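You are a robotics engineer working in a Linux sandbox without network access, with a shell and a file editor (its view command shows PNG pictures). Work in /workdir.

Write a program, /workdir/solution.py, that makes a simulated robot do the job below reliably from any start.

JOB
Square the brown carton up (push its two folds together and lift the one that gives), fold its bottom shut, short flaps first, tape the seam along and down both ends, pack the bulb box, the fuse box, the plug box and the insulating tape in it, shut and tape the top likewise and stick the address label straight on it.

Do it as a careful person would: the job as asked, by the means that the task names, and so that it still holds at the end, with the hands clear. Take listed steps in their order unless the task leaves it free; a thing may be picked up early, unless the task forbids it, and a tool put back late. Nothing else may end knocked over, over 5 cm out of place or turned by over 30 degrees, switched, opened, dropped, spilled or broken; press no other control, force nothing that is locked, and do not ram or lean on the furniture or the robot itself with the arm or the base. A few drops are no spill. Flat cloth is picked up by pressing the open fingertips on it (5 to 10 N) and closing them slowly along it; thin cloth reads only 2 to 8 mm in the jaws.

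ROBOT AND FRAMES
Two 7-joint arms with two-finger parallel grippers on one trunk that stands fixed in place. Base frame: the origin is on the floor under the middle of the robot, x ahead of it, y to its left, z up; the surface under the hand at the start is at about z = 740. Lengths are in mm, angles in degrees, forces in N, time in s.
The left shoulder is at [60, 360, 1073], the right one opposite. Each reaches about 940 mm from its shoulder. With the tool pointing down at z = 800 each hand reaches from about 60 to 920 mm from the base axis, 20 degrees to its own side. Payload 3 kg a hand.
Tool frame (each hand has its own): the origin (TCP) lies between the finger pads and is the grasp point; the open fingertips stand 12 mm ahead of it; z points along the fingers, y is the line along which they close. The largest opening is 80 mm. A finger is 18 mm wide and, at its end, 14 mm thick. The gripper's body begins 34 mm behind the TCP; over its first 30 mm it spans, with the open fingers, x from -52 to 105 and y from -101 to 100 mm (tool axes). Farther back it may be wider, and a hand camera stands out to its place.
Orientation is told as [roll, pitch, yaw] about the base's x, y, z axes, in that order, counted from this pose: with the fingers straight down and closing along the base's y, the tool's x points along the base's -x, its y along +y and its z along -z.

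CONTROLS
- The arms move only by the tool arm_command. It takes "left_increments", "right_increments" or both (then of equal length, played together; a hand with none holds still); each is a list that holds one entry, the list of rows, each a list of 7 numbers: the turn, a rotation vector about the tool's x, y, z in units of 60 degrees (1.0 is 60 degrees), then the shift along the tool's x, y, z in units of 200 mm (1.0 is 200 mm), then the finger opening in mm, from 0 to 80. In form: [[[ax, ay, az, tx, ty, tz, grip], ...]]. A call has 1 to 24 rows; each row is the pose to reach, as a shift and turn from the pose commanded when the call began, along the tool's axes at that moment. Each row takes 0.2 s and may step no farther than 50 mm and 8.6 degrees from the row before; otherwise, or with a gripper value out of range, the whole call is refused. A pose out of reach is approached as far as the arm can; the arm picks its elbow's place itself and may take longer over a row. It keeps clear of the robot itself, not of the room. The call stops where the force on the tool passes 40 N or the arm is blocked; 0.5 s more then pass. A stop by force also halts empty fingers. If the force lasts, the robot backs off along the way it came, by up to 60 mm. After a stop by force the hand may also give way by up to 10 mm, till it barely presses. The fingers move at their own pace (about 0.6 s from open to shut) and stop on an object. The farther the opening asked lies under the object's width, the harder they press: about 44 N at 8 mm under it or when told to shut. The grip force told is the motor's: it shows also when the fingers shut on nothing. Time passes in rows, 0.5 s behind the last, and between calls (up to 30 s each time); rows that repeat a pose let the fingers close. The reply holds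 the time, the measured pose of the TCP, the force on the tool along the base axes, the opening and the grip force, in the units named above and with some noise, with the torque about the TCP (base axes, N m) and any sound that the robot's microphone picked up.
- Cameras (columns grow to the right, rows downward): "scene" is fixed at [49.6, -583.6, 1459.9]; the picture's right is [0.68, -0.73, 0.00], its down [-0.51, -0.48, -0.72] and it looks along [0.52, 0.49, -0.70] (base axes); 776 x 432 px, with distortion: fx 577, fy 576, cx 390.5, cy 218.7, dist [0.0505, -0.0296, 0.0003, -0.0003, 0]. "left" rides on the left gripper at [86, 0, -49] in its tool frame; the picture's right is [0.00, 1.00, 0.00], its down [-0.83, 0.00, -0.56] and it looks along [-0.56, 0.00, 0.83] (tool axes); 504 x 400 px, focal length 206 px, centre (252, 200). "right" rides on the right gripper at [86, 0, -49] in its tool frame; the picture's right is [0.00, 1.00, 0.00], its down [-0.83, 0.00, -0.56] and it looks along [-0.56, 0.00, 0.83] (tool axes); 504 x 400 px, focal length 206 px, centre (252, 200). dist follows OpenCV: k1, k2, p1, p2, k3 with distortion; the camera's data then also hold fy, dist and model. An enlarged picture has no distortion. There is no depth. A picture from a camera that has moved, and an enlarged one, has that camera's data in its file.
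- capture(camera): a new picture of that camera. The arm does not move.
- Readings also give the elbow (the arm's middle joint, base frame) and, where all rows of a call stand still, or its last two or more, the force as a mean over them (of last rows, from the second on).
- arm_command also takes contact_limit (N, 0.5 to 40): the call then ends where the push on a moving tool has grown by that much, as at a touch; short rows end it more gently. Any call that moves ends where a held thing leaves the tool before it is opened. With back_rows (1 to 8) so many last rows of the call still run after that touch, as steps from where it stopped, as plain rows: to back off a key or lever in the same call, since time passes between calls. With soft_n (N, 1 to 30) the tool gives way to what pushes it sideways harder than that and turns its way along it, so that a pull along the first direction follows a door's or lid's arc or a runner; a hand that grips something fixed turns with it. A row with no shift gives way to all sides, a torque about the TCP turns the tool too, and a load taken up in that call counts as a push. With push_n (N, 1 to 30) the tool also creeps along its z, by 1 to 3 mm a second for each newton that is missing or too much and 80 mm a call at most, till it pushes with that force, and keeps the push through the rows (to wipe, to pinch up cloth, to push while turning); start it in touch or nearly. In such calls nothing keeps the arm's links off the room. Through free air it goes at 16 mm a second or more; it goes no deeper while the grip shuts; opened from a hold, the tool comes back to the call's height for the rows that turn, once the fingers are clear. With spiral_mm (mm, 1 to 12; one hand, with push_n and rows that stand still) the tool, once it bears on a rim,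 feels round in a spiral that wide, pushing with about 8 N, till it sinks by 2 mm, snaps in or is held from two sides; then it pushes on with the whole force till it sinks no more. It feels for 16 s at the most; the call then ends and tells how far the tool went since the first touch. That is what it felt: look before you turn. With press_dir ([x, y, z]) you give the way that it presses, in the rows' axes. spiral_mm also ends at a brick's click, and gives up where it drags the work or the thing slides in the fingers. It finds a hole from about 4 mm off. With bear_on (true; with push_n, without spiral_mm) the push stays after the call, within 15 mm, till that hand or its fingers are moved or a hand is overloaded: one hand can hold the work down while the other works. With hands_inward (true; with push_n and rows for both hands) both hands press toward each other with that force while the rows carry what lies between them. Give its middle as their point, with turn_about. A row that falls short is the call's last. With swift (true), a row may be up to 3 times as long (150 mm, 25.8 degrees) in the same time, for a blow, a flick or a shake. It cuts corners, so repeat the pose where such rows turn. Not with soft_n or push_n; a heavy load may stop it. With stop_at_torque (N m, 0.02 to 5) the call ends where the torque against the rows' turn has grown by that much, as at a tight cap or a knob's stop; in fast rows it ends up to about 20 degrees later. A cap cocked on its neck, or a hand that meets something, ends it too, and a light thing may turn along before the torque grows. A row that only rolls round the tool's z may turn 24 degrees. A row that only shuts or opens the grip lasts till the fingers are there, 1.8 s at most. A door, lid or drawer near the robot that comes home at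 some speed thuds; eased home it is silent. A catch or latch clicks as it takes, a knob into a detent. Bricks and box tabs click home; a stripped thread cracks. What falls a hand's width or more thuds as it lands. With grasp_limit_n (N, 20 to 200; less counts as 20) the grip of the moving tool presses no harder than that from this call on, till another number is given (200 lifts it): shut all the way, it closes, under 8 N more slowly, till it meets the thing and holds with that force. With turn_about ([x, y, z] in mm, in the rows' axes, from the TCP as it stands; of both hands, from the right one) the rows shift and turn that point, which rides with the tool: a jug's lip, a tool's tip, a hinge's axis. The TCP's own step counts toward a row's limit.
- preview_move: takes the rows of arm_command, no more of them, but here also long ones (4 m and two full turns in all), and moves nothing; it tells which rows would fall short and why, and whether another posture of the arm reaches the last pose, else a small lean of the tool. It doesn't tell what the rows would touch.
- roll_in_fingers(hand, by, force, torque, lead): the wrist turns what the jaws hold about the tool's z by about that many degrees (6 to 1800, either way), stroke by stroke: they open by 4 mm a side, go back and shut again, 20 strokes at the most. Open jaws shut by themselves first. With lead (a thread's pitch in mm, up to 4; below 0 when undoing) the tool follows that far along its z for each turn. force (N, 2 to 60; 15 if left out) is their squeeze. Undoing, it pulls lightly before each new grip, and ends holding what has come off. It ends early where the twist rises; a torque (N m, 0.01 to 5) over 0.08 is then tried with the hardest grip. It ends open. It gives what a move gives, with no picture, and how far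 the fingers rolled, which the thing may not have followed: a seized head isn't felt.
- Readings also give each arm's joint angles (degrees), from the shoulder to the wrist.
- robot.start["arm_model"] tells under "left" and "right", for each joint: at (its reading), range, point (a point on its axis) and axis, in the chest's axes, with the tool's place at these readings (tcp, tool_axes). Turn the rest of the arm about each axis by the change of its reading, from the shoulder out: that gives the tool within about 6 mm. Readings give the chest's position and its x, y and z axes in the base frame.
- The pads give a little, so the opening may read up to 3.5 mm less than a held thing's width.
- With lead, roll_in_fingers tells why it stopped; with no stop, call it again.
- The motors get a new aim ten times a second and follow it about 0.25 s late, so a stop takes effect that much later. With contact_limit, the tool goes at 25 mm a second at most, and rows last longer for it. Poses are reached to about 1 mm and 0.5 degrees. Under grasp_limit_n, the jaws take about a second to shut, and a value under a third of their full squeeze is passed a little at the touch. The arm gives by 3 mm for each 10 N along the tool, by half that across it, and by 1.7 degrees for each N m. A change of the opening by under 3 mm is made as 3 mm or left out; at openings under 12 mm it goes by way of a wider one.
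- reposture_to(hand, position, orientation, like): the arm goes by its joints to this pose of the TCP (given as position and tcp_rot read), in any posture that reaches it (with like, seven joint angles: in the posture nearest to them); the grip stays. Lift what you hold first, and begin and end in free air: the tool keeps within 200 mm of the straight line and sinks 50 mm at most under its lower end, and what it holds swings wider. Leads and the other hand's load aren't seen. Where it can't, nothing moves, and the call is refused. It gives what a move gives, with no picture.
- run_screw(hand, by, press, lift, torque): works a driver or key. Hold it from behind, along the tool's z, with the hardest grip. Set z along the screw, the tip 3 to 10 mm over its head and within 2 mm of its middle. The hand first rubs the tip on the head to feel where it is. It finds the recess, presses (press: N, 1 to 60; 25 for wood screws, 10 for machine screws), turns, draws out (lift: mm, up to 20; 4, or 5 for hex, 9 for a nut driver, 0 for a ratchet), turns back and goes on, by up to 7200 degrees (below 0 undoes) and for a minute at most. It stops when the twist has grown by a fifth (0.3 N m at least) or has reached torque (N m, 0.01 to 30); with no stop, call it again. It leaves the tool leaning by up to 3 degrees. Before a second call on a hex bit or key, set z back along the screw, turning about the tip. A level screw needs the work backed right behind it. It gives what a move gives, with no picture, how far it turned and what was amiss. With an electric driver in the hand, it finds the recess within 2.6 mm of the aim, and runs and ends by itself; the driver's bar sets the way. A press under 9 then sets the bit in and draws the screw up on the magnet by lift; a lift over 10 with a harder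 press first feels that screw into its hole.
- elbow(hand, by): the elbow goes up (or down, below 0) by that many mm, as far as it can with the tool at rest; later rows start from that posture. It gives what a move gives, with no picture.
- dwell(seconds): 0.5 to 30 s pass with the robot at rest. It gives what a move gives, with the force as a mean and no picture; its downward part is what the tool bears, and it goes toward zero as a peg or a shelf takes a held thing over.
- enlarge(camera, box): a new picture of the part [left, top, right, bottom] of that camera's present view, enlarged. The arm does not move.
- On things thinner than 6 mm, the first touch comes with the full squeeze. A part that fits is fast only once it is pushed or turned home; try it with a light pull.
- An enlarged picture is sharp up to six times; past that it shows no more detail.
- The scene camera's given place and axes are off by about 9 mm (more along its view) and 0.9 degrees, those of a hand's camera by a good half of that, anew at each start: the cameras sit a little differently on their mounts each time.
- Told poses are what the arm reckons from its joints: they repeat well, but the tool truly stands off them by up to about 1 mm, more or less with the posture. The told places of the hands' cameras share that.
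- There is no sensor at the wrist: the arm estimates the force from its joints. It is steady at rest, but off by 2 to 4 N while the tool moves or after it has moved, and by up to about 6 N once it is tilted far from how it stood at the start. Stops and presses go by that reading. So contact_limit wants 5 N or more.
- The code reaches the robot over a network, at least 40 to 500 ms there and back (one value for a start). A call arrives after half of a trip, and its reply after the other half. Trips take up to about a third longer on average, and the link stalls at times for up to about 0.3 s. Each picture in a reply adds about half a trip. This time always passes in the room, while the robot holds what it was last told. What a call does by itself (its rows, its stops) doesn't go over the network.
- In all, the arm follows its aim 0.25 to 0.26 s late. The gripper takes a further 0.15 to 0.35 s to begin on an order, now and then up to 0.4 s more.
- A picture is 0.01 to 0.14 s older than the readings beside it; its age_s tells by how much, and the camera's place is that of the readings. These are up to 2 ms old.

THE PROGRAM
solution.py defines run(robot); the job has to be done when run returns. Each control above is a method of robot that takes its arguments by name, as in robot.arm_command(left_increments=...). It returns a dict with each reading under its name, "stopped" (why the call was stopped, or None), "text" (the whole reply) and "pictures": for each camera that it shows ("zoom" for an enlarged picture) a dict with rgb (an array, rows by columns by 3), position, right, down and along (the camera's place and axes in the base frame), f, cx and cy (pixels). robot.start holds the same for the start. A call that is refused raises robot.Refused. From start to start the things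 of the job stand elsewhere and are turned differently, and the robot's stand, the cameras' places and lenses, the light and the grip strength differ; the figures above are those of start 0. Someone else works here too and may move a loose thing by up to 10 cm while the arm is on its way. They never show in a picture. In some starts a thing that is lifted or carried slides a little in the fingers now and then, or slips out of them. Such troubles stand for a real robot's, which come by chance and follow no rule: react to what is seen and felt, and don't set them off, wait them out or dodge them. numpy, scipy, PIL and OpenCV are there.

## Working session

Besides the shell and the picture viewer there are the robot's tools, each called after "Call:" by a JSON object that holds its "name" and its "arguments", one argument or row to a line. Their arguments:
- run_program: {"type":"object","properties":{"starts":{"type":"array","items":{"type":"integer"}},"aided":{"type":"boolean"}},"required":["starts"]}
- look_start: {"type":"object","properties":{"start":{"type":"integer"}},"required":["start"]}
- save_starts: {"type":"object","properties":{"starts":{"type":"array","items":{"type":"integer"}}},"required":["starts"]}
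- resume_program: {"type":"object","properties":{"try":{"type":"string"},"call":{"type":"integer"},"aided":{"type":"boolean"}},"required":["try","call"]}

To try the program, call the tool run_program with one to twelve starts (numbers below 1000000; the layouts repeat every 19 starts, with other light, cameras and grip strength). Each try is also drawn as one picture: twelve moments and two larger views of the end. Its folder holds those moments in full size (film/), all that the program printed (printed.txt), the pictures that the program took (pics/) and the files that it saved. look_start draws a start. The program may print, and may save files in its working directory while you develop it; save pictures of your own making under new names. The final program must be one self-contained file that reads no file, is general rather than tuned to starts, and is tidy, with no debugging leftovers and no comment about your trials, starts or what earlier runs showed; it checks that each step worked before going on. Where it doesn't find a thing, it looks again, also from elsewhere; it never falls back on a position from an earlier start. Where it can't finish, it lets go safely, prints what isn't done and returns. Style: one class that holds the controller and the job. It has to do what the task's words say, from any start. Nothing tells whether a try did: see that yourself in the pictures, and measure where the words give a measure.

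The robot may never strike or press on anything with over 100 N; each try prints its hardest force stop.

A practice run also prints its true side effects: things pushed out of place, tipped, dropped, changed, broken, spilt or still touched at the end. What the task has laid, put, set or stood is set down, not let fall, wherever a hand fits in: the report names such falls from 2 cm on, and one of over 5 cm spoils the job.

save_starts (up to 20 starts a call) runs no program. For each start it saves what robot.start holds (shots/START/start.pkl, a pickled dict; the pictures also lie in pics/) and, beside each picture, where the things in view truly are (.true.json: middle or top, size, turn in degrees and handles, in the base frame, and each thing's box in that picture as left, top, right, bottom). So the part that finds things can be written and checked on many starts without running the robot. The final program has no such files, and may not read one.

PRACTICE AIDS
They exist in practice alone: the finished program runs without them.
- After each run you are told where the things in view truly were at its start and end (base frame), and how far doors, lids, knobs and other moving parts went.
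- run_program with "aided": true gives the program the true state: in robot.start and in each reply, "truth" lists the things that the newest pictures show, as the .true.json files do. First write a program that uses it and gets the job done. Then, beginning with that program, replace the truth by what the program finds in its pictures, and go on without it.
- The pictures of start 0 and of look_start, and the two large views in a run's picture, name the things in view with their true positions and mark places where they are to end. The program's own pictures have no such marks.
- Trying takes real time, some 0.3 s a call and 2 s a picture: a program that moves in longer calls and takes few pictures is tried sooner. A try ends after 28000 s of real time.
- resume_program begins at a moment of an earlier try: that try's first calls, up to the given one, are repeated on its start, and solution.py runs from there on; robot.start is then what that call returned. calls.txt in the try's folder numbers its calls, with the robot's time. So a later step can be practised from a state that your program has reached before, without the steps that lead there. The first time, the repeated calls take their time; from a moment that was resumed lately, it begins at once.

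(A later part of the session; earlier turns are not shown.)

Call:
{"name": "run_program", "arguments": {
  "starts": [149,142,151,152,153],
  "aided": true
}}

```text
start 149: the program ran to its end; ended at 1075 s after 489 calls; force stops 0; side effects: none; picture: runs/114_start149/film.png
truly, at the start (base frame, mm): brown carton middle [476.0, -148.0, 742.0], turned -96.0 degrees; bulb box middle [393.0, 10.0, 760.0], turned -4.0 degrees; brown carton inside top [431.0, -143.0, 818.0], turned -96.0 degrees; fuse box middle [368.0, 87.0, 752.0], turned -72.0 degrees; plug box middle [477.0, 128.0, 760.0], turned 150.0 degrees; insulating tape middle [503.0, 10.0, 749.0], turned 90.0 degrees; address label middle [608.0, 75.0, 815.0], turned -90.0 degrees; brown carton back wall middle [459.0, -297.0, 751.0], turned to 178.0 degrees (shut 90.0, open 0.0); brown carton back top flap middle [548.0, -307.0, 751.0], turned to 0.0 degrees (shut 90.0, open 0.0); brown carton right wall middle [455.0, -332.0, 744.0], turned to 2.0 degrees (shut 90.0, open 0.0); brown carton right top flap middle [540.0, -341.0, 744.0], turned to -0.0 degrees (shut 90.0, open 0.0); brown carton back bottom flap middle [371.0, -287.0, 751.0], turned to 0.0 degrees (shut 90.0, open 0.0); label feeder middle [634.0, 75.0, 777.0], turned -90.0 degrees; brown carton front top flap middle [564.0, -158.0, 742.0], turned to 0.0 degrees (shut 90.0, open 0.0); brown carton left wall middle [480.0, -113.0, 748.0], turned to 2.0 degrees (shut 90.0, open 0.0); brown carton left top flap middle [564.0, -122.0, 748.0], turned to 0.0 degrees (shut 90.0, open 0.0)
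truly, at the end (base frame, mm): brown carton middle [563.0, -228.0, 792.0], turned -1.0 degrees; bulb box middle [564.0, -335.0, 764.0], turned 89.0 degrees; fuse box middle [563.0, -338.0, 796.0], turned -92.0 degrees; plug box middle [566.0, -262.0, 764.0], turned -1.0 degrees; insulating tape middle [566.0, -263.0, 793.0], turned 70.0 degrees; address label middle [608.0, 75.0, 815.0], turned -90.0 degrees; brown carton front top flap middle [564.0, -198.0, 867.0], turned to -50.3 degrees (shut 90.0, open 0.0); brown carton right top flap middle [675.0, -307.0, 877.0], turned to 1.3 degrees (shut 90.0, open 0.0); brown carton left top flap middle [452.0, -302.0, 877.0], turned to 0.0 degrees (shut 90.0, open 0.0); brown carton back top flap middle [563.0, -411.0, 867.0], turned to -51.9 degrees (shut 90.0, open 0.0); brown carton back wall middle [564.0, -381.0, 792.0], turned to 91.7 degrees (shut 90.0, open 0.0); brown carton right wall middle [675.0, -307.0, 792.0], turned to 88.3 degrees (shut 90.0, open 0.0); brown carton left wall middle [452.0, -302.0, 792.0], turned to 88.3 degrees (shut 90.0, open 0.0); brown carton front bottom flap middle [562.0, -266.0, 742.0], turned to 90.2 degrees (shut 90.0, open 0.0); brown carton right bottom flap middle [637.0, -307.0, 746.0], turned to 89.9 degrees (shut 90.0, open 0.0); brown carton left bottom flap middle [490.0, -302.0, 746.0], turned to 89.9 degrees (shut 90.0, open 0.0)
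truly, parts that move: brown carton back wall turns from 90 (shut) to 0 (open) degrees: 178 at the start, 45.8 to 178 on the way, 91.7 at the end; brown carton back top flap turns from 90 (shut) to 0 (open) degrees: 0 at the start, -88.3 to 0.9 on the way, -51.9 at the end; brown carton right wall turns from 90 (shut) to 0 (open) degrees: 2 at the start, 2 to 134.2 on the way, 88.3 at the end; brown carton right top flap turns from 90 (shut) to 0 (open) degrees: -0 at the start, -0 to 1.3 on the way, 1.3 at the end; brown carton back bottom flap turns from 90 (shut) to 0 (open) degrees: 0 at the start, -0.2 to 90.3 on the way, 90.2 at the end; brown carton front top flap turns from 90 (shut) to 0 (open) degrees: 0 at the start, -85.9 to 2.1 on the way, -50.3 at the end; brown carton left wall turns from 90 (shut) to 0 (open) degrees: 2 at the start, 2 to 134.2 on the way, 88.3 at the end; brown carton left top flap turns from 90 (shut) to 0 (open) degrees: 0 at the start, 0 to 0 on the way, 0 at the end
Trouble: stopped (right hand): the held thing left the tool; the commanded pose is now the measured one
Trouble: stopped in row 4 (right hand): the held thing left the tool; the commanded pose is now the measured one

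start 142: the program ran to its end; ended at 926 s after 406 calls; force stops 0; side effects: none; picture: runs/114_start142/film.png
truly, at the start (base frame, mm): bulb box middle [444.0, 76.0, 760.0], turned 78.0 degrees; brown carton inside top [416.0, -104.0, 818.0], turned -90.0 degrees; fuse box middle [318.0, 143.0, 752.0], turned -169.0 degrees; plug box middle [469.0, 197.0, 760.0], turned 178.0 degrees; insulating tape middle [554.0, 90.0, 749.0], turned -35.0 degrees; address label middle [571.0, 205.0, 815.0], turned -86.0 degrees; brown carton back top flap middle [551.0, -253.0, 751.0], turned to 0.0 degrees (shut 90.0, open 0.0); brown carton right top flap middle [547.0, -288.0, 744.0], turned to -0.0 degrees (shut 90.0, open 0.0); carton leaflet middle [793.0, -189.0, 873.0], turned -83.0 degrees; brown carton back wall middle [462.0, -254.0, 751.0], turned to 178.0 degrees (shut 90.0, open 0.0); label feeder middle [597.0, 207.0, 777.0], turned -86.0 degrees; brown carton right wall middle [462.0, -289.0, 744.0], turned to 2.0 degrees (shut 90.0, open 0.0); brown carton front top flap middle [550.0, -103.0, 742.0], turned to 0.0 degrees (shut 90.0, open 0.0); brown carton left top flap middle [546.0, -68.0, 748.0], turned to 0.0 degrees (shut 90.0, open 0.0); box file middle [813.0, 165.0, 890.0], turned -88.0 degrees; brown carton left wall middle [461.0, -69.0, 748.0], turned to 2.0 degrees (shut 90.0, open 0.0)
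truly, at the end (base frame, mm): brown carton middle [557.0, -149.0, 792.0], turned -1.0 degrees; bulb box middle [556.0, -254.0, 764.0], turned 89.0 degrees; fuse box middle [556.0, -257.0, 796.0], turned -91.0 degrees; plug box middle [557.0, -185.0, 764.0], turned -1.0 degrees; insulating tape middle [558.0, -184.0, 793.0], turned -38.0 degrees; address label middle [571.0, 205.0, 815.0], turned -86.0 degrees; brown carton front top flap middle [558.0, -119.0, 867.0], turned to -51.1 degrees (shut 90.0, open 0.0); brown carton left top flap middle [446.0, -224.0, 877.0], turned to 0.0 degrees (shut 90.0, open 0.0); brown carton right top flap middle [669.0, -228.0, 877.0], turned to 1.2 degrees (shut 90.0, open 0.0); brown carton back top flap middle [558.0, -333.0, 867.0], turned to -51.8 degrees (shut 90.0, open 0.0); brown carton back wall middle [558.0, -303.0, 792.0], turned to 91.3 degrees (shut 90.0, open 0.0); brown carton left wall middle [446.0, -224.0, 792.0], turned to 88.7 degrees (shut 90.0, open 0.0); brown carton right wall middle [670.0, -228.0, 792.0], turned to 88.7 degrees (shut 90.0, open 0.0); brown carton front bottom flap middle [557.0, -187.0, 742.0], turned to 90.2 degrees (shut 90.0, open 0.0); brown carton left bottom flap middle [484.0, -224.0, 746.0], turned to 89.9 degrees (shut 90.0, open 0.0); brown carton right bottom flap middle [631.0, -228.0, 746.0], turned to 89.9 degrees (shut 90.0, open 0.0)
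truly, parts that move: brown carton back top flap turns from 90 (shut) to 0 (open) degrees: 0 at the start, -88.2 to 1.4 on the way, -51.8 at the end; brown carton right top flap turns from 90 (shut) to 0 (open) degrees: -0 at the start, -0 to 1.3 on the way, 1.2 at the end; brown carton back wall turns from 90 (shut) to 0 (open) degrees: 178 at the start, 46.1 to 178 on the way, 91.3 at the end; brown carton right wall turns from 90 (shut) to 0 (open) degrees: 2 at the start, 2 to 133.9 on the way, 88.7 at the end; brown carton front top flap turns from 90 (shut) to 0 (open) degrees: 0 at the start, -87.2 to 2.3 on the way, -51.1 at the end; brown carton left top flap turns from 90 (shut) to 0 (open) degrees: 0 at the start, 0 to 0 on the way, 0 at the end; brown carton left wall turns from 90 (shut) to 0 (open) degrees: 2 at the start, 2 to 133.9 on the way, 88.7 at the end; brown carton back bottom flap turns from 90 (shut) to 0 (open) degrees: 0 at the start, 0 to 90.4 on the way, 90.2 at the end

start 151: the program ran to its end; ended at 800 s after 425 calls; force stops 0; side effects: none; picture: runs/114_start151/film.png
truly, at the start (base frame, mm): brown carton middle [406.0, -115.0, 742.0], turned -95.0 degrees; bulb box middle [368.0, 110.0, 760.0], turned 101.0 degrees; brown carton inside top [362.0, -111.0, 818.0], turned -95.0 degrees; fuse box middle [310.0, 211.0, 752.0], turned -88.0 degrees; plug box middle [416.0, 237.0, 760.0], turned -5.0 degrees; insulating tape middle [454.0, 72.0, 749.0], turned 72.0 degrees; address label middle [573.0, 119.0, 815.0], turned -84.0 degrees; label feeder middle [599.0, 121.0, 777.0], turned -84.0 degrees; carton leaflet middle [800.0, -195.0, 873.0], turned -85.0 degrees; brown carton back top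 flap middle [483.0, -271.0, 751.0], turned to 0.0 degrees (shut 90.0, open 0.0); box file middle [813.0, 165.0, 890.0], turned -88.0 degrees; brown carton right top flap middle [476.0, -306.0, 744.0], turned to -0.0 degrees (shut 90.0, open 0.0); brown carton left top flap middle [494.0, -86.0, 748.0], turned to 0.0 degrees (shut 90.0, open 0.0); brown carton front top flap middle [495.0, -122.0, 742.0], turned to 0.0 degrees (shut 90.0, open 0.0); brown carton left wall middle [409.0, -80.0, 748.0], turned to 2.0 degrees (shut 90.0, open 0.0); brown carton back wall middle [394.0, -264.0, 751.0], turned to 178.0 degrees (shut 90.0, open 0.0)
truly, at the end (base frame, mm): brown carton middle [529.0, -179.0, 792.0], turned -2.0 degrees; bulb box middle [530.0, -287.0, 764.0], turned 89.0 degrees; fuse box middle [530.0, -287.0, 796.0], turned 179.0 degrees; plug box middle [531.0, -216.0, 764.0], turned -1.0 degrees; insulating tape middle [531.0, -218.0, 793.0], turned 161.0 degrees; address label middle [573.0, 119.0, 815.0], turned -84.0 degrees; brown carton front top flap middle [530.0, -150.0, 867.0], turned to -50.3 degrees (shut 90.0, open 0.0); brown carton right top flap middle [640.0, -259.0, 877.0], turned to 1.3 degrees (shut 90.0, open 0.0); brown carton left top flap middle [417.0, -253.0, 877.0], turned to 0.0 degrees (shut 90.0, open 0.0); brown carton back top flap middle [528.0, -363.0, 867.0], turned to -51.9 degrees (shut 90.0, open 0.0); brown carton right wall middle [641.0, -259.0, 792.0], turned to 88.2 degrees (shut 90.0, open 0.0); brown carton back wall middle [529.0, -333.0, 792.0], turned to 91.8 degrees (shut 90.0, open 0.0); brown carton left wall middle [417.0, -253.0, 792.0], turned to 88.2 degrees (shut 90.0, open 0.0); brown carton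 front bottom flap middle [528.0, -218.0, 742.0], turned to 90.2 degrees (shut 90.0, open 0.0); brown carton right bottom flap middle [603.0, -259.0, 746.0], turned to 89.9 degrees (shut 90.0, open 0.0); brown carton left bottom flap middle [455.0, -253.0, 746.0], turned to 89.9 degrees (shut 90.0, open 0.0)
truly, parts that move: brown carton back top flap turns from 90 (shut) to 0 (open) degrees: 0 at the start, -88.5 to 1.1 on the way, -51.9 at the end; brown carton right top flap turns from 90 (shut) to 0 (open) degrees: -0 at the start, -0 to 1.3 on the way, 1.3 at the end; brown carton left top flap turns from 90 (shut) to 0 (open) degrees: 0 at the start, 0 to 0 on the way, 0 at the end; brown carton front top flap turns from 90 (shut) to 0 (open) degrees: 0 at the start, -85.9 to 2 on the way, -50.3 at the end; brown carton left wall turns from 90 (shut) to 0 (open) degrees: 2 at the start, 2 to 133.9 on the way, 88.2 at the end; brown carton back wall turns from 90 (shut) to 0 (open) degrees: 178 at the start, 46.1 to 178 on the way, 91.8 at the end; brown carton left bottom flap turns from 90 (shut) to 0 (open) degrees: 0 at the start, 0 to 145.2 on the way, 89.9 at the end; brown carton right wall turns from 90 (shut) to 0 (open) degrees: 2 at the start, 2 to 133.9 on the way, 88.2 at the end

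start 152: the program ran to its end; ended at 862 s after 393 calls; force stops 0; side effects: none; picture: runs/114_start152/film.png
truly, at the start (base frame, mm): brown carton middle [550.0, -159.0, 742.0], turned -116.0 degrees; bulb box middle [347.0, 17.0, 760.0], turned -76.0 degrees; brown carton inside top [510.0, -139.0, 818.0], turned -116.0 degrees; fuse box middle [394.0, 146.0, 752.0], turned 150.0 degrees; plug box middle [441.0, 56.0, 760.0], turned 168.0 degrees; insulating tape middle [579.0, 14.0, 749.0], turned 107.0 degrees; address label middle [593.0, 142.0, 815.0], turned -101.0 degrees; label feeder middle [618.0, 137.0, 777.0], turned -101.0 degrees; brown carton back wall middle [484.0, -293.0, 751.0], turned to 178.0 degrees (shut 90.0, open 0.0); box file middle [863.0, 115.0, 890.0], turned -88.0 degrees; brown carton back top flap middle [563.0, -332.0, 751.0], turned to 0.0 degrees (shut 90.0, open 0.0); brown carton back bottom flap middle [404.0, -254.0, 751.0], turned to 0.0 degrees (shut 90.0, open 0.0); brown carton left wall middle [565.0, -127.0, 748.0], turned to 2.0 degrees (shut 90.0, open 0.0); brown carton front top flap middle [630.0, -198.0, 742.0], turned to 0.0 degrees (shut 90.0, open 0.0); brown carton left top flap middle [642.0, -165.0, 748.0], turned to 0.0 degrees (shut 90.0, open 0.0); brown carton front bottom flap middle [470.0, -119.0, 742.0], turned to 0.0 degrees (shut 90.0, open 0.0)
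truly, at the end (base frame, mm): brown carton middle [578.0, -161.0, 792.0], turned -1.0 degrees; bulb box middle [578.0, -267.0, 764.0], turned -90.0 degrees; brown carton inside top [577.0, -238.0, 748.0], turned -1.0 degrees; fuse box middle [578.0, -269.0, 796.0], turned 89.0 degrees; plug box middle [580.0, -197.0, 764.0], turned -1.0 degrees; insulating tape middle [579.0, -199.0, 793.0], turned 103.0 degrees; address label middle [593.0, 142.0, 815.0], turned -101.0 degrees; brown carton front top flap middle [578.0, -131.0, 867.0], turned to -51.0 degrees (shut 90.0, open 0.0); brown carton right top flap middle [690.0, -239.0, 877.0], turned to 1.2 degrees (shut 90.0, open 0.0); brown carton left top flap middle [467.0, -237.0, 877.0], turned to 0.1 degrees (shut 90.0, open 0.0); brown carton back top flap middle [579.0, -345.0, 867.0], turned to -51.8 degrees (shut 90.0, open 0.0); brown carton back wall middle [579.0, -315.0, 792.0], turned to 91.1 degrees (shut 90.0, open 0.0); brown carton left wall middle [467.0, -237.0, 792.0], turned to 88.9 degrees (shut 90.0, open 0.0); brown carton right wall middle [690.0, -239.0, 792.0], turned to 88.9 degrees (shut 90.0, open 0.0); brown carton front bottom flap middle [578.0, -199.0, 742.0], turned to 90.2 degrees (shut 90.0, open 0.0); brown carton left bottom flap middle [505.0, -237.0, 746.0], turned to 89.9 degrees (shut 90.0, open 0.0)
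truly, parts that move: brown carton back wall turns from 90 (shut) to 0 (open) degrees: 178 at the start, 45.9 to 178 on the way, 91.1 at the end; brown carton back top flap turns from 90 (shut) to 0 (open) degrees: 0 at the start, -88.2 to 1.2 on the way, -51.8 at the end; brown carton back bottom flap turns from 90 (shut) to 0 (open) degrees: 0 at the start, -0.2 to 90.4 on the way, 90.2 at the end; brown carton left wall turns from 90 (shut) to 0 (open) degrees: 2 at the start, 2 to 134.1 on the way, 88.9 at the end; brown carton front top flap turns from 90 (shut) to 0 (open) degrees: 0 at the start, -86.9 to 1.8 on the way, -51 at the end; brown carton left top flap turns from 90 (shut) to 0 (open) degrees: 0 at the start, 0 to 0.1 on the way, 0.1 at the end; brown carton front bottom flap turns from 90 (shut) to 0 (open) degrees: 0 at the start, 0 to 90.3 on the way, 90.2 at the end; brown carton left bottom flap turns from 90 (shut) to 0 (open) degrees: 0 at the start, 0 to 146.5 on the way, 89.9 at the end

start 153: the program ran to its end; ended at 999 s after 443 calls; force stops 0; side effects: none; picture: runs/114_start153/film.png
truly, at the start (base frame, mm): brown carton middle [483.0, -180.0, 742.0], turned -90.0 degrees; bulb box middle [356.0, -7.0, 760.0], turned -16.0 degrees; brown carton inside top [438.0, -180.0, 818.0], turned -90.0 degrees; fuse box middle [368.0, 104.0, 752.0], turned -15.0 degrees; plug box middle [505.0, 132.0, 760.0], turned 32.0 degrees; insulating tape middle [505.0, -36.0, 749.0], turned -77.0 degrees; address label middle [608.0, 75.0, 815.0], turned -90.0 degrees; brown carton back top flap middle [572.0, -330.0, 751.0], turned to 0.0 degrees (shut 90.0, open 0.0); brown carton back wall middle [483.0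, -330.0, 751.0], turned to 178.0 degrees (shut 90.0, open 0.0); brown carton right top flap middle [568.0, -365.0, 744.0], turned to -0.0 degrees (shut 90.0, open 0.0); brown carton right wall middle [483.0, -365.0, 744.0], turned to 2.0 degrees (shut 90.0, open 0.0); brown carton back bottom flap middle [394.0, -330.0, 751.0], turned to 0.0 degrees (shut 90.0, open 0.0); box file middle [863.0, 65.0, 890.0], turned -88.0 degrees; brown carton right bottom flap middle [398.0, -365.0, 744.0], turned to -0.0 degrees (shut 90.0, open 0.0); brown carton front top flap middle [572.0, -180.0, 742.0], turned to 0.0 degrees (shut 90.0, open 0.0); label feeder middle [634.0, 75.0, 777.0], turned -90.0 degrees
truly, at the end (base frame, mm): brown carton middle [566.0, -227.0, 792.0], turned -1.0 degrees; bulb box middle [566.0, -335.0, 764.0], turned 89.0 degrees; fuse box middle [566.0, -340.0, 796.0], turned 89.0 degrees; plug box middle [569.0, -264.0, 764.0], turned 178.0 degrees; insulating tape middle [567.0, -265.0, 793.0], turned 13.0 degrees; address label middle [608.0, 75.0, 815.0], turned -90.0 degrees; brown carton front top flap middle [566.0, -198.0, 867.0], turned to -50.5 degrees (shut 90.0, open 0.0); brown carton right top flap middle [677.0, -306.0, 877.0], turned to 1.2 degrees (shut 90.0, open 0.0); brown carton left top flap middle [454.0, -302.0, 877.0], turned to 0.0 degrees (shut 90.0, open 0.0); brown carton back top flap middle [566.0, -411.0, 866.0], turned to -52.2 degrees (shut 90.0, open 0.0); brown carton back wall middle [566.0, -381.0, 792.0], turned to 91.2 degrees (shut 90.0, open 0.0); brown carton right wall middle [678.0, -306.0, 792.0], turned to 88.8 degrees (shut 90.0, open 0.0); brown carton left wall middle [454.0, -302.0, 792.0],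 turned to 88.8 degrees (shut 90.0, open 0.0); brown carton front bottom flap middle [565.0, -265.0, 742.0], turned to 90.2 degrees (shut 90.0, open 0.0); brown carton left bottom flap middle [493.0, -302.0, 746.0], turned to 89.9 degrees (shut 90.0, open 0.0); brown carton right bottom flap middle [640.0, -306.0, 746.0], turned to 89.9 degrees (shut 90.0, open 0.0)
truly, parts that move: brown carton back top flap turns from 90 (shut) to 0 (open) degrees: 0 at the start, -88.8 to 1.3 on the way, -52.2 at the end; brown carton back wall turns from 90 (shut) to 0 (open) degrees: 178 at the start, 46.2 to 178 on the way, 91.2 at the end; brown carton right top flap turns from 90 (shut) to 0 (open) degrees: -0 at the start, -0 to 1.2 on the way, 1.2 at the end; brown carton right wall turns from 90 (shut) to 0 (open) degrees: 2 at the start, 2 to 133.8 on the way, 88.8 at the end; brown carton back bottom flap turns from 90 (shut) to 0 (open) degrees: 0 at the start, 0 to 90.3 on the way, 90.2 at the end; brown carton right bottom flap turns from 90 (shut) to 0 (open) degrees: -0 at the start, -0 to 148.2 on the way, 89.9 at the end; brown carton front top flap turns from 90 (shut) to 0 (open) degrees: 0 at the start, -86.2 to 2.4 on the way, -50.5 at the end; brown carton front bottom flap turns from 90 (shut) to 0 (open) degrees: 0 at the start, 0 to 90.3 on the way, 90.2 at the end
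```

```bash
cd /workdir; for s in 149 142 151 152 153; do echo "== $s"; grep '^# ' runs/114_start$s/log.txt | grep -E "goods|FAIL|again|RETRACE|NOT OK|LETGO|near" | cut -c1-170; done | head -130
```

```text
== 149
# goods 0.40/0 0.07/13 0.34/1 0.69/1
# goods 0.23/2 0.05/157 0.00 0.37/1
# goods 0.27/1 0.11/2 0.16/0 0.25/1
# goods 0.27/2 0.13/1 0.37/0 0.26/0
# goods 0.38/0 0.23/3 0.31/0 0.22/1
# goods 0.52/0 0.23/3 0.46/0 0.24/1
# near tape gun True [2.2 -0.3 -0.4] [459.6 -606.1 10.1] err [3.7 2.2 0.1] q0.41
# near tape gun True [-0.7 0.8 0.2] [459 -605.3 10.3] err [4 2 0.3] q0.37
# goods 0.30/2 0.12/23 0.00 0.23/3
# goods 0.32/2 0.13/28 0.00 0.35/3
# goods 0.32/2 0.10/11 0.00 0.33/4
# near bulb box True [1.3 -0 -0.1] [394.1 9.6 -4.1] err [1.1 -0.4 -0.1] q0.50
# near fuse box True [2.7 1.8 0.5] [370.6 88.2 -72.2] err [2.6 1.2 -0.2] q0.32
# near plug box True [1.3 -1 -0.6] [477.6 126.7 149.6] err [0.6 -1.3 -0.4] q0.47
# near plug box True [1.6 -0 0.8] [406.6 -75 -224.2] err [1.6 -1 0.8] q0.27
# near insulating tape True [3.5 1.9 0 ] [506.4 11.5 4.2] err [3.4 1.5 -0 ] q0.18
# FAIL RuntimeError('stopped (right hand): the held thing left the tool; the commanded pose is now the measured one') pack:2152/set_down:2116/stage:479/reposture:461
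# LETGO ('right', 'insulating tape')
# again insulating tape
# again insulating tape [601.4 -73.6 0 ] (54, 54, 19) tilt 0 q0.75 err [0.4 2.4 -0 ] 
# near insulating tape True [2.3 -3.1 -0 ] [603.6 -76.8 -0 ] err [2.6 -0.8 -0 ] q0.57
# FAIL RuntimeError('stopped in row 4 (right hand): the held thing left the tool; the commanded pose is now the measured one') pack:2150/take:2078/play:404
# LETGO ('right', 'insulating tape')
# again insulating tape
# again insulating tape [594.4 -73.2 0 ] (54, 54, 19) tilt 0 q0.68 err [-0.6 1.8 -0 ] 
# near insulating tape True [3.2 -2.7 -0 ] [597.6 -75.9 -0 ] err [2.6 -0.9 -0 ] q0.50
== 142
# goods 0.44/1 0.08/10 0.29/1 0.53/0
# goods 0.34/2 0.21/1 0.00 0.61/1
# goods 0.21/1 0.13/7 0.03/22 0.37/1
# goods 0.39/1 0.17/3 0.28/2 0.49/1
# goods 0.30/3 0.25/2 0.26/3 0.25/1
# goods 0.39/2 0.26/2 0.29/3 0.37/0
# near tape gun True [3.7 2.1 -0.4] [426.2 -496.6 10.9] err [3.8 3.6 -0.1] q0.37
# near tape gun True [5.2 2.4 -0.2] [431.4 -494.2 10.7] err [4 4 -0.3] q0.36
# goods 0.25/15 0.28/10 0.00 0.40/3
# goods 0.29/2 0.24/1 0.00 0.40/2
# goods 0.34/2 0.24/1 0.00 0.37/1
# near bulb box True [0.7 -1.2 -0.1] [443.9 75.2 77.4] err [-0.1 -0.8 -0.6] q0.37
# near fuse box True [1.2 -1 -0.9] [318.7 141.1 10.4] err [0.7 -1.9 -0.6] q0.22
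# near plug box True [-0 -0.8 0.7] [468.9 196.5 -182.4] err [-0.1 -0.5 -0.4] q0.41
# near plug box True [0.4 -1 -0.4] [429.4 24 -270.4] err [-0.6 -2 -0.4] q0.34
# near insulating tape True [-1.8 -0.3 0 ] [551.7 90.2 0.4] err [-2.3 0.2 0 ] q0.37
== 151
# goods 0.46/1 0.00 0.00 0.49/1
# goods 0.05/35 0.00 0.00 0.46/1
# goods 0.23/2 0.20/5 0.05/3 0.23/1
# goods 0.29/1 0.17/6 0.32/4 0.23/1
# goods 0.37/1 0.28/7 0.22/28 0.31/1
# goods 0.36/0 0.26/6 0.19/3 0.58/1
# near tape gun True [0.6 -0.4 -0.3] [414.8 -492.3 8.7] err [2.3 2.1 -0.3] q0.32
# near tape gun True [2.4 0.3 0.2] [417.2 -492 8.9] err [2.7 1.4 -0.1] q0.33
# goods 0.35/24 0.14/10 0.00 0.44/3 MOVED bulb box [-3.7 23.8 0.2] ERR bulb box [-4 23.2 0.2]
# goods 0.29/17 0.13/108 0.00 0.51/3 ERR bulb box [-4 23.2 0.2]
# goods 0.28/26 0.07/91 0.00 0.43/5 ERR bulb box [-4 23.2 0.2]
# RETRACE
# again bulb box
# again bulb box [368.9 109.8 101.5] (85, 40, 40) tilt 0 q0.70 err [0.9 -0.2 0.5] 
# near bulb box False [4.9 -23.4 0.3] [368.9 109.8 101.5] err [0.9 -0.2 0.5] q0.30
# near bulb box True [1.6 1.3 -0.4] [370.5 111.1 101.1] err [2.5 1.1 0.1] q0.44
# near fuse box True [3.8 2.6 -3.2] [312 212.9 -88.8] err [2 1.9 -0.8] q0.27
# near plug box True [1 1.8 -1.7] [415.7 238 -6.5] err [-0.3 1 -1.5] q0.19
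# near insulating tape True [3.2 1.6 -0 ] [456.9 72.8 -1.3] err [2.9 0.8 -0 ] q0.10
== 152
# goods 0.33/1 0.00 0.55/1 0.47/0
# goods 0.23/2 0.00 0.30/2 0.52/0
# goods 0.31/1 0.00 0.10/1 0.28/1
# goods 0.31/1 0.15/1 0.17/0 0.30/1
# goods 0.30/0 0.27/13 0.12/1 0.28/1
# goods 0.46/1 0.22/4 0.30/1 0.29/0
# near tape gun True [0.4 -0.6 -0.2] [443.3 -547.9 7.4] err [2.7 1.6 0.4] q0.36
# near tape gun True [-1.3 1.7 -0.1] [442 -546.2 7.3] err [2.4 1.4 0.3] q0.35
# goods 0.34/1 0.22/4 0.19/3 0.24/1
# goods 0.37/1 0.22/4 0.28/3 0.38/1
# goods 0.38/1 0.22/5 0.31/4 0.31/1
# near bulb box True [1.3 0.2 -0.3] [348.4 16.7 -76 ] err [1.4 -0.3 0 ] q0.50
# near fuse box True [2 0.4 0.4] [395.3 146.4 -30 ] err [1.3 0.4 -0 ] q0.28
# near plug box True [1.3 -0.4 -0 ] [443 55.8 -11.8] err [2 -0.2 0.2] q0.28
# near insulating tape True [0.5 2.6 0 ] [579.2 16 3.1] err [0.2 2 0 ] q0.30
== 153
# goods 0.55/1 0.05/161 0.29/0 0.58/1
# goods 0.04/17 0.00 0.23/11 0.58/1
# goods 0.36/1 0.00 0.15/16 0.27/1
# goods 0.36/1 0.18/1 0.45/0 0.25/1
# goods 0.41/1 0.24/6 0.29/0 0.24/1
# goods 0.53/1 0.19/6 0.35/1 0.20/1
# near tape gun True [1.6 0.5 -0.5] [459 -606.2 10 ] err [3.1 2.1 -0 ] q0.36
# near tape gun True [0.3 0.6 -0.1] [459.4 -605.6 9.9] err [2.4 1.7 -0.1] q0.37
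# goods 0.28/1 0.17/26 0.00 0.34/2
# goods 0.27/1 0.16/18 0.00 0.60/1
# goods 0.31/1 0.17/21 0.00 0.30/2
# near bulb box True [0.9 -0.3 -0.1] [355.9 -8.3 -15.9] err [-0.1 -1.3 0.1] q0.44
# near fuse box True [0.2 1.1 -0.3] [366.6 104.2 -14.1] err [-1.4 0.2 0.9] q0.37
# RETRACE
# again fuse box
# again fuse box [422.6 30 -25.6] (66, 42, 24) tilt 0 q0.29 err [-0.4 3 -9.6] 
# near fuse box False [0 -4.2 10.5] [422.6 25.9 -15.1] err [-0.4 -1.1 0.9] q0.47
# near fuse box True [0.2 -0.4 -0.2] [422.8 25.4 -15.3] err [-0.2 -1.6 0.7] q0.44
# near plug box True [1.3 1.1 -0.1] [504.8 132.9 32.6] err [-0.2 0.9 0.6] q0.33
# near insulating tape True [1.1 0.2 -0 ] [505.2 -36.3 -1.2] err [0.2 -0.3 0 ] q0.17
```

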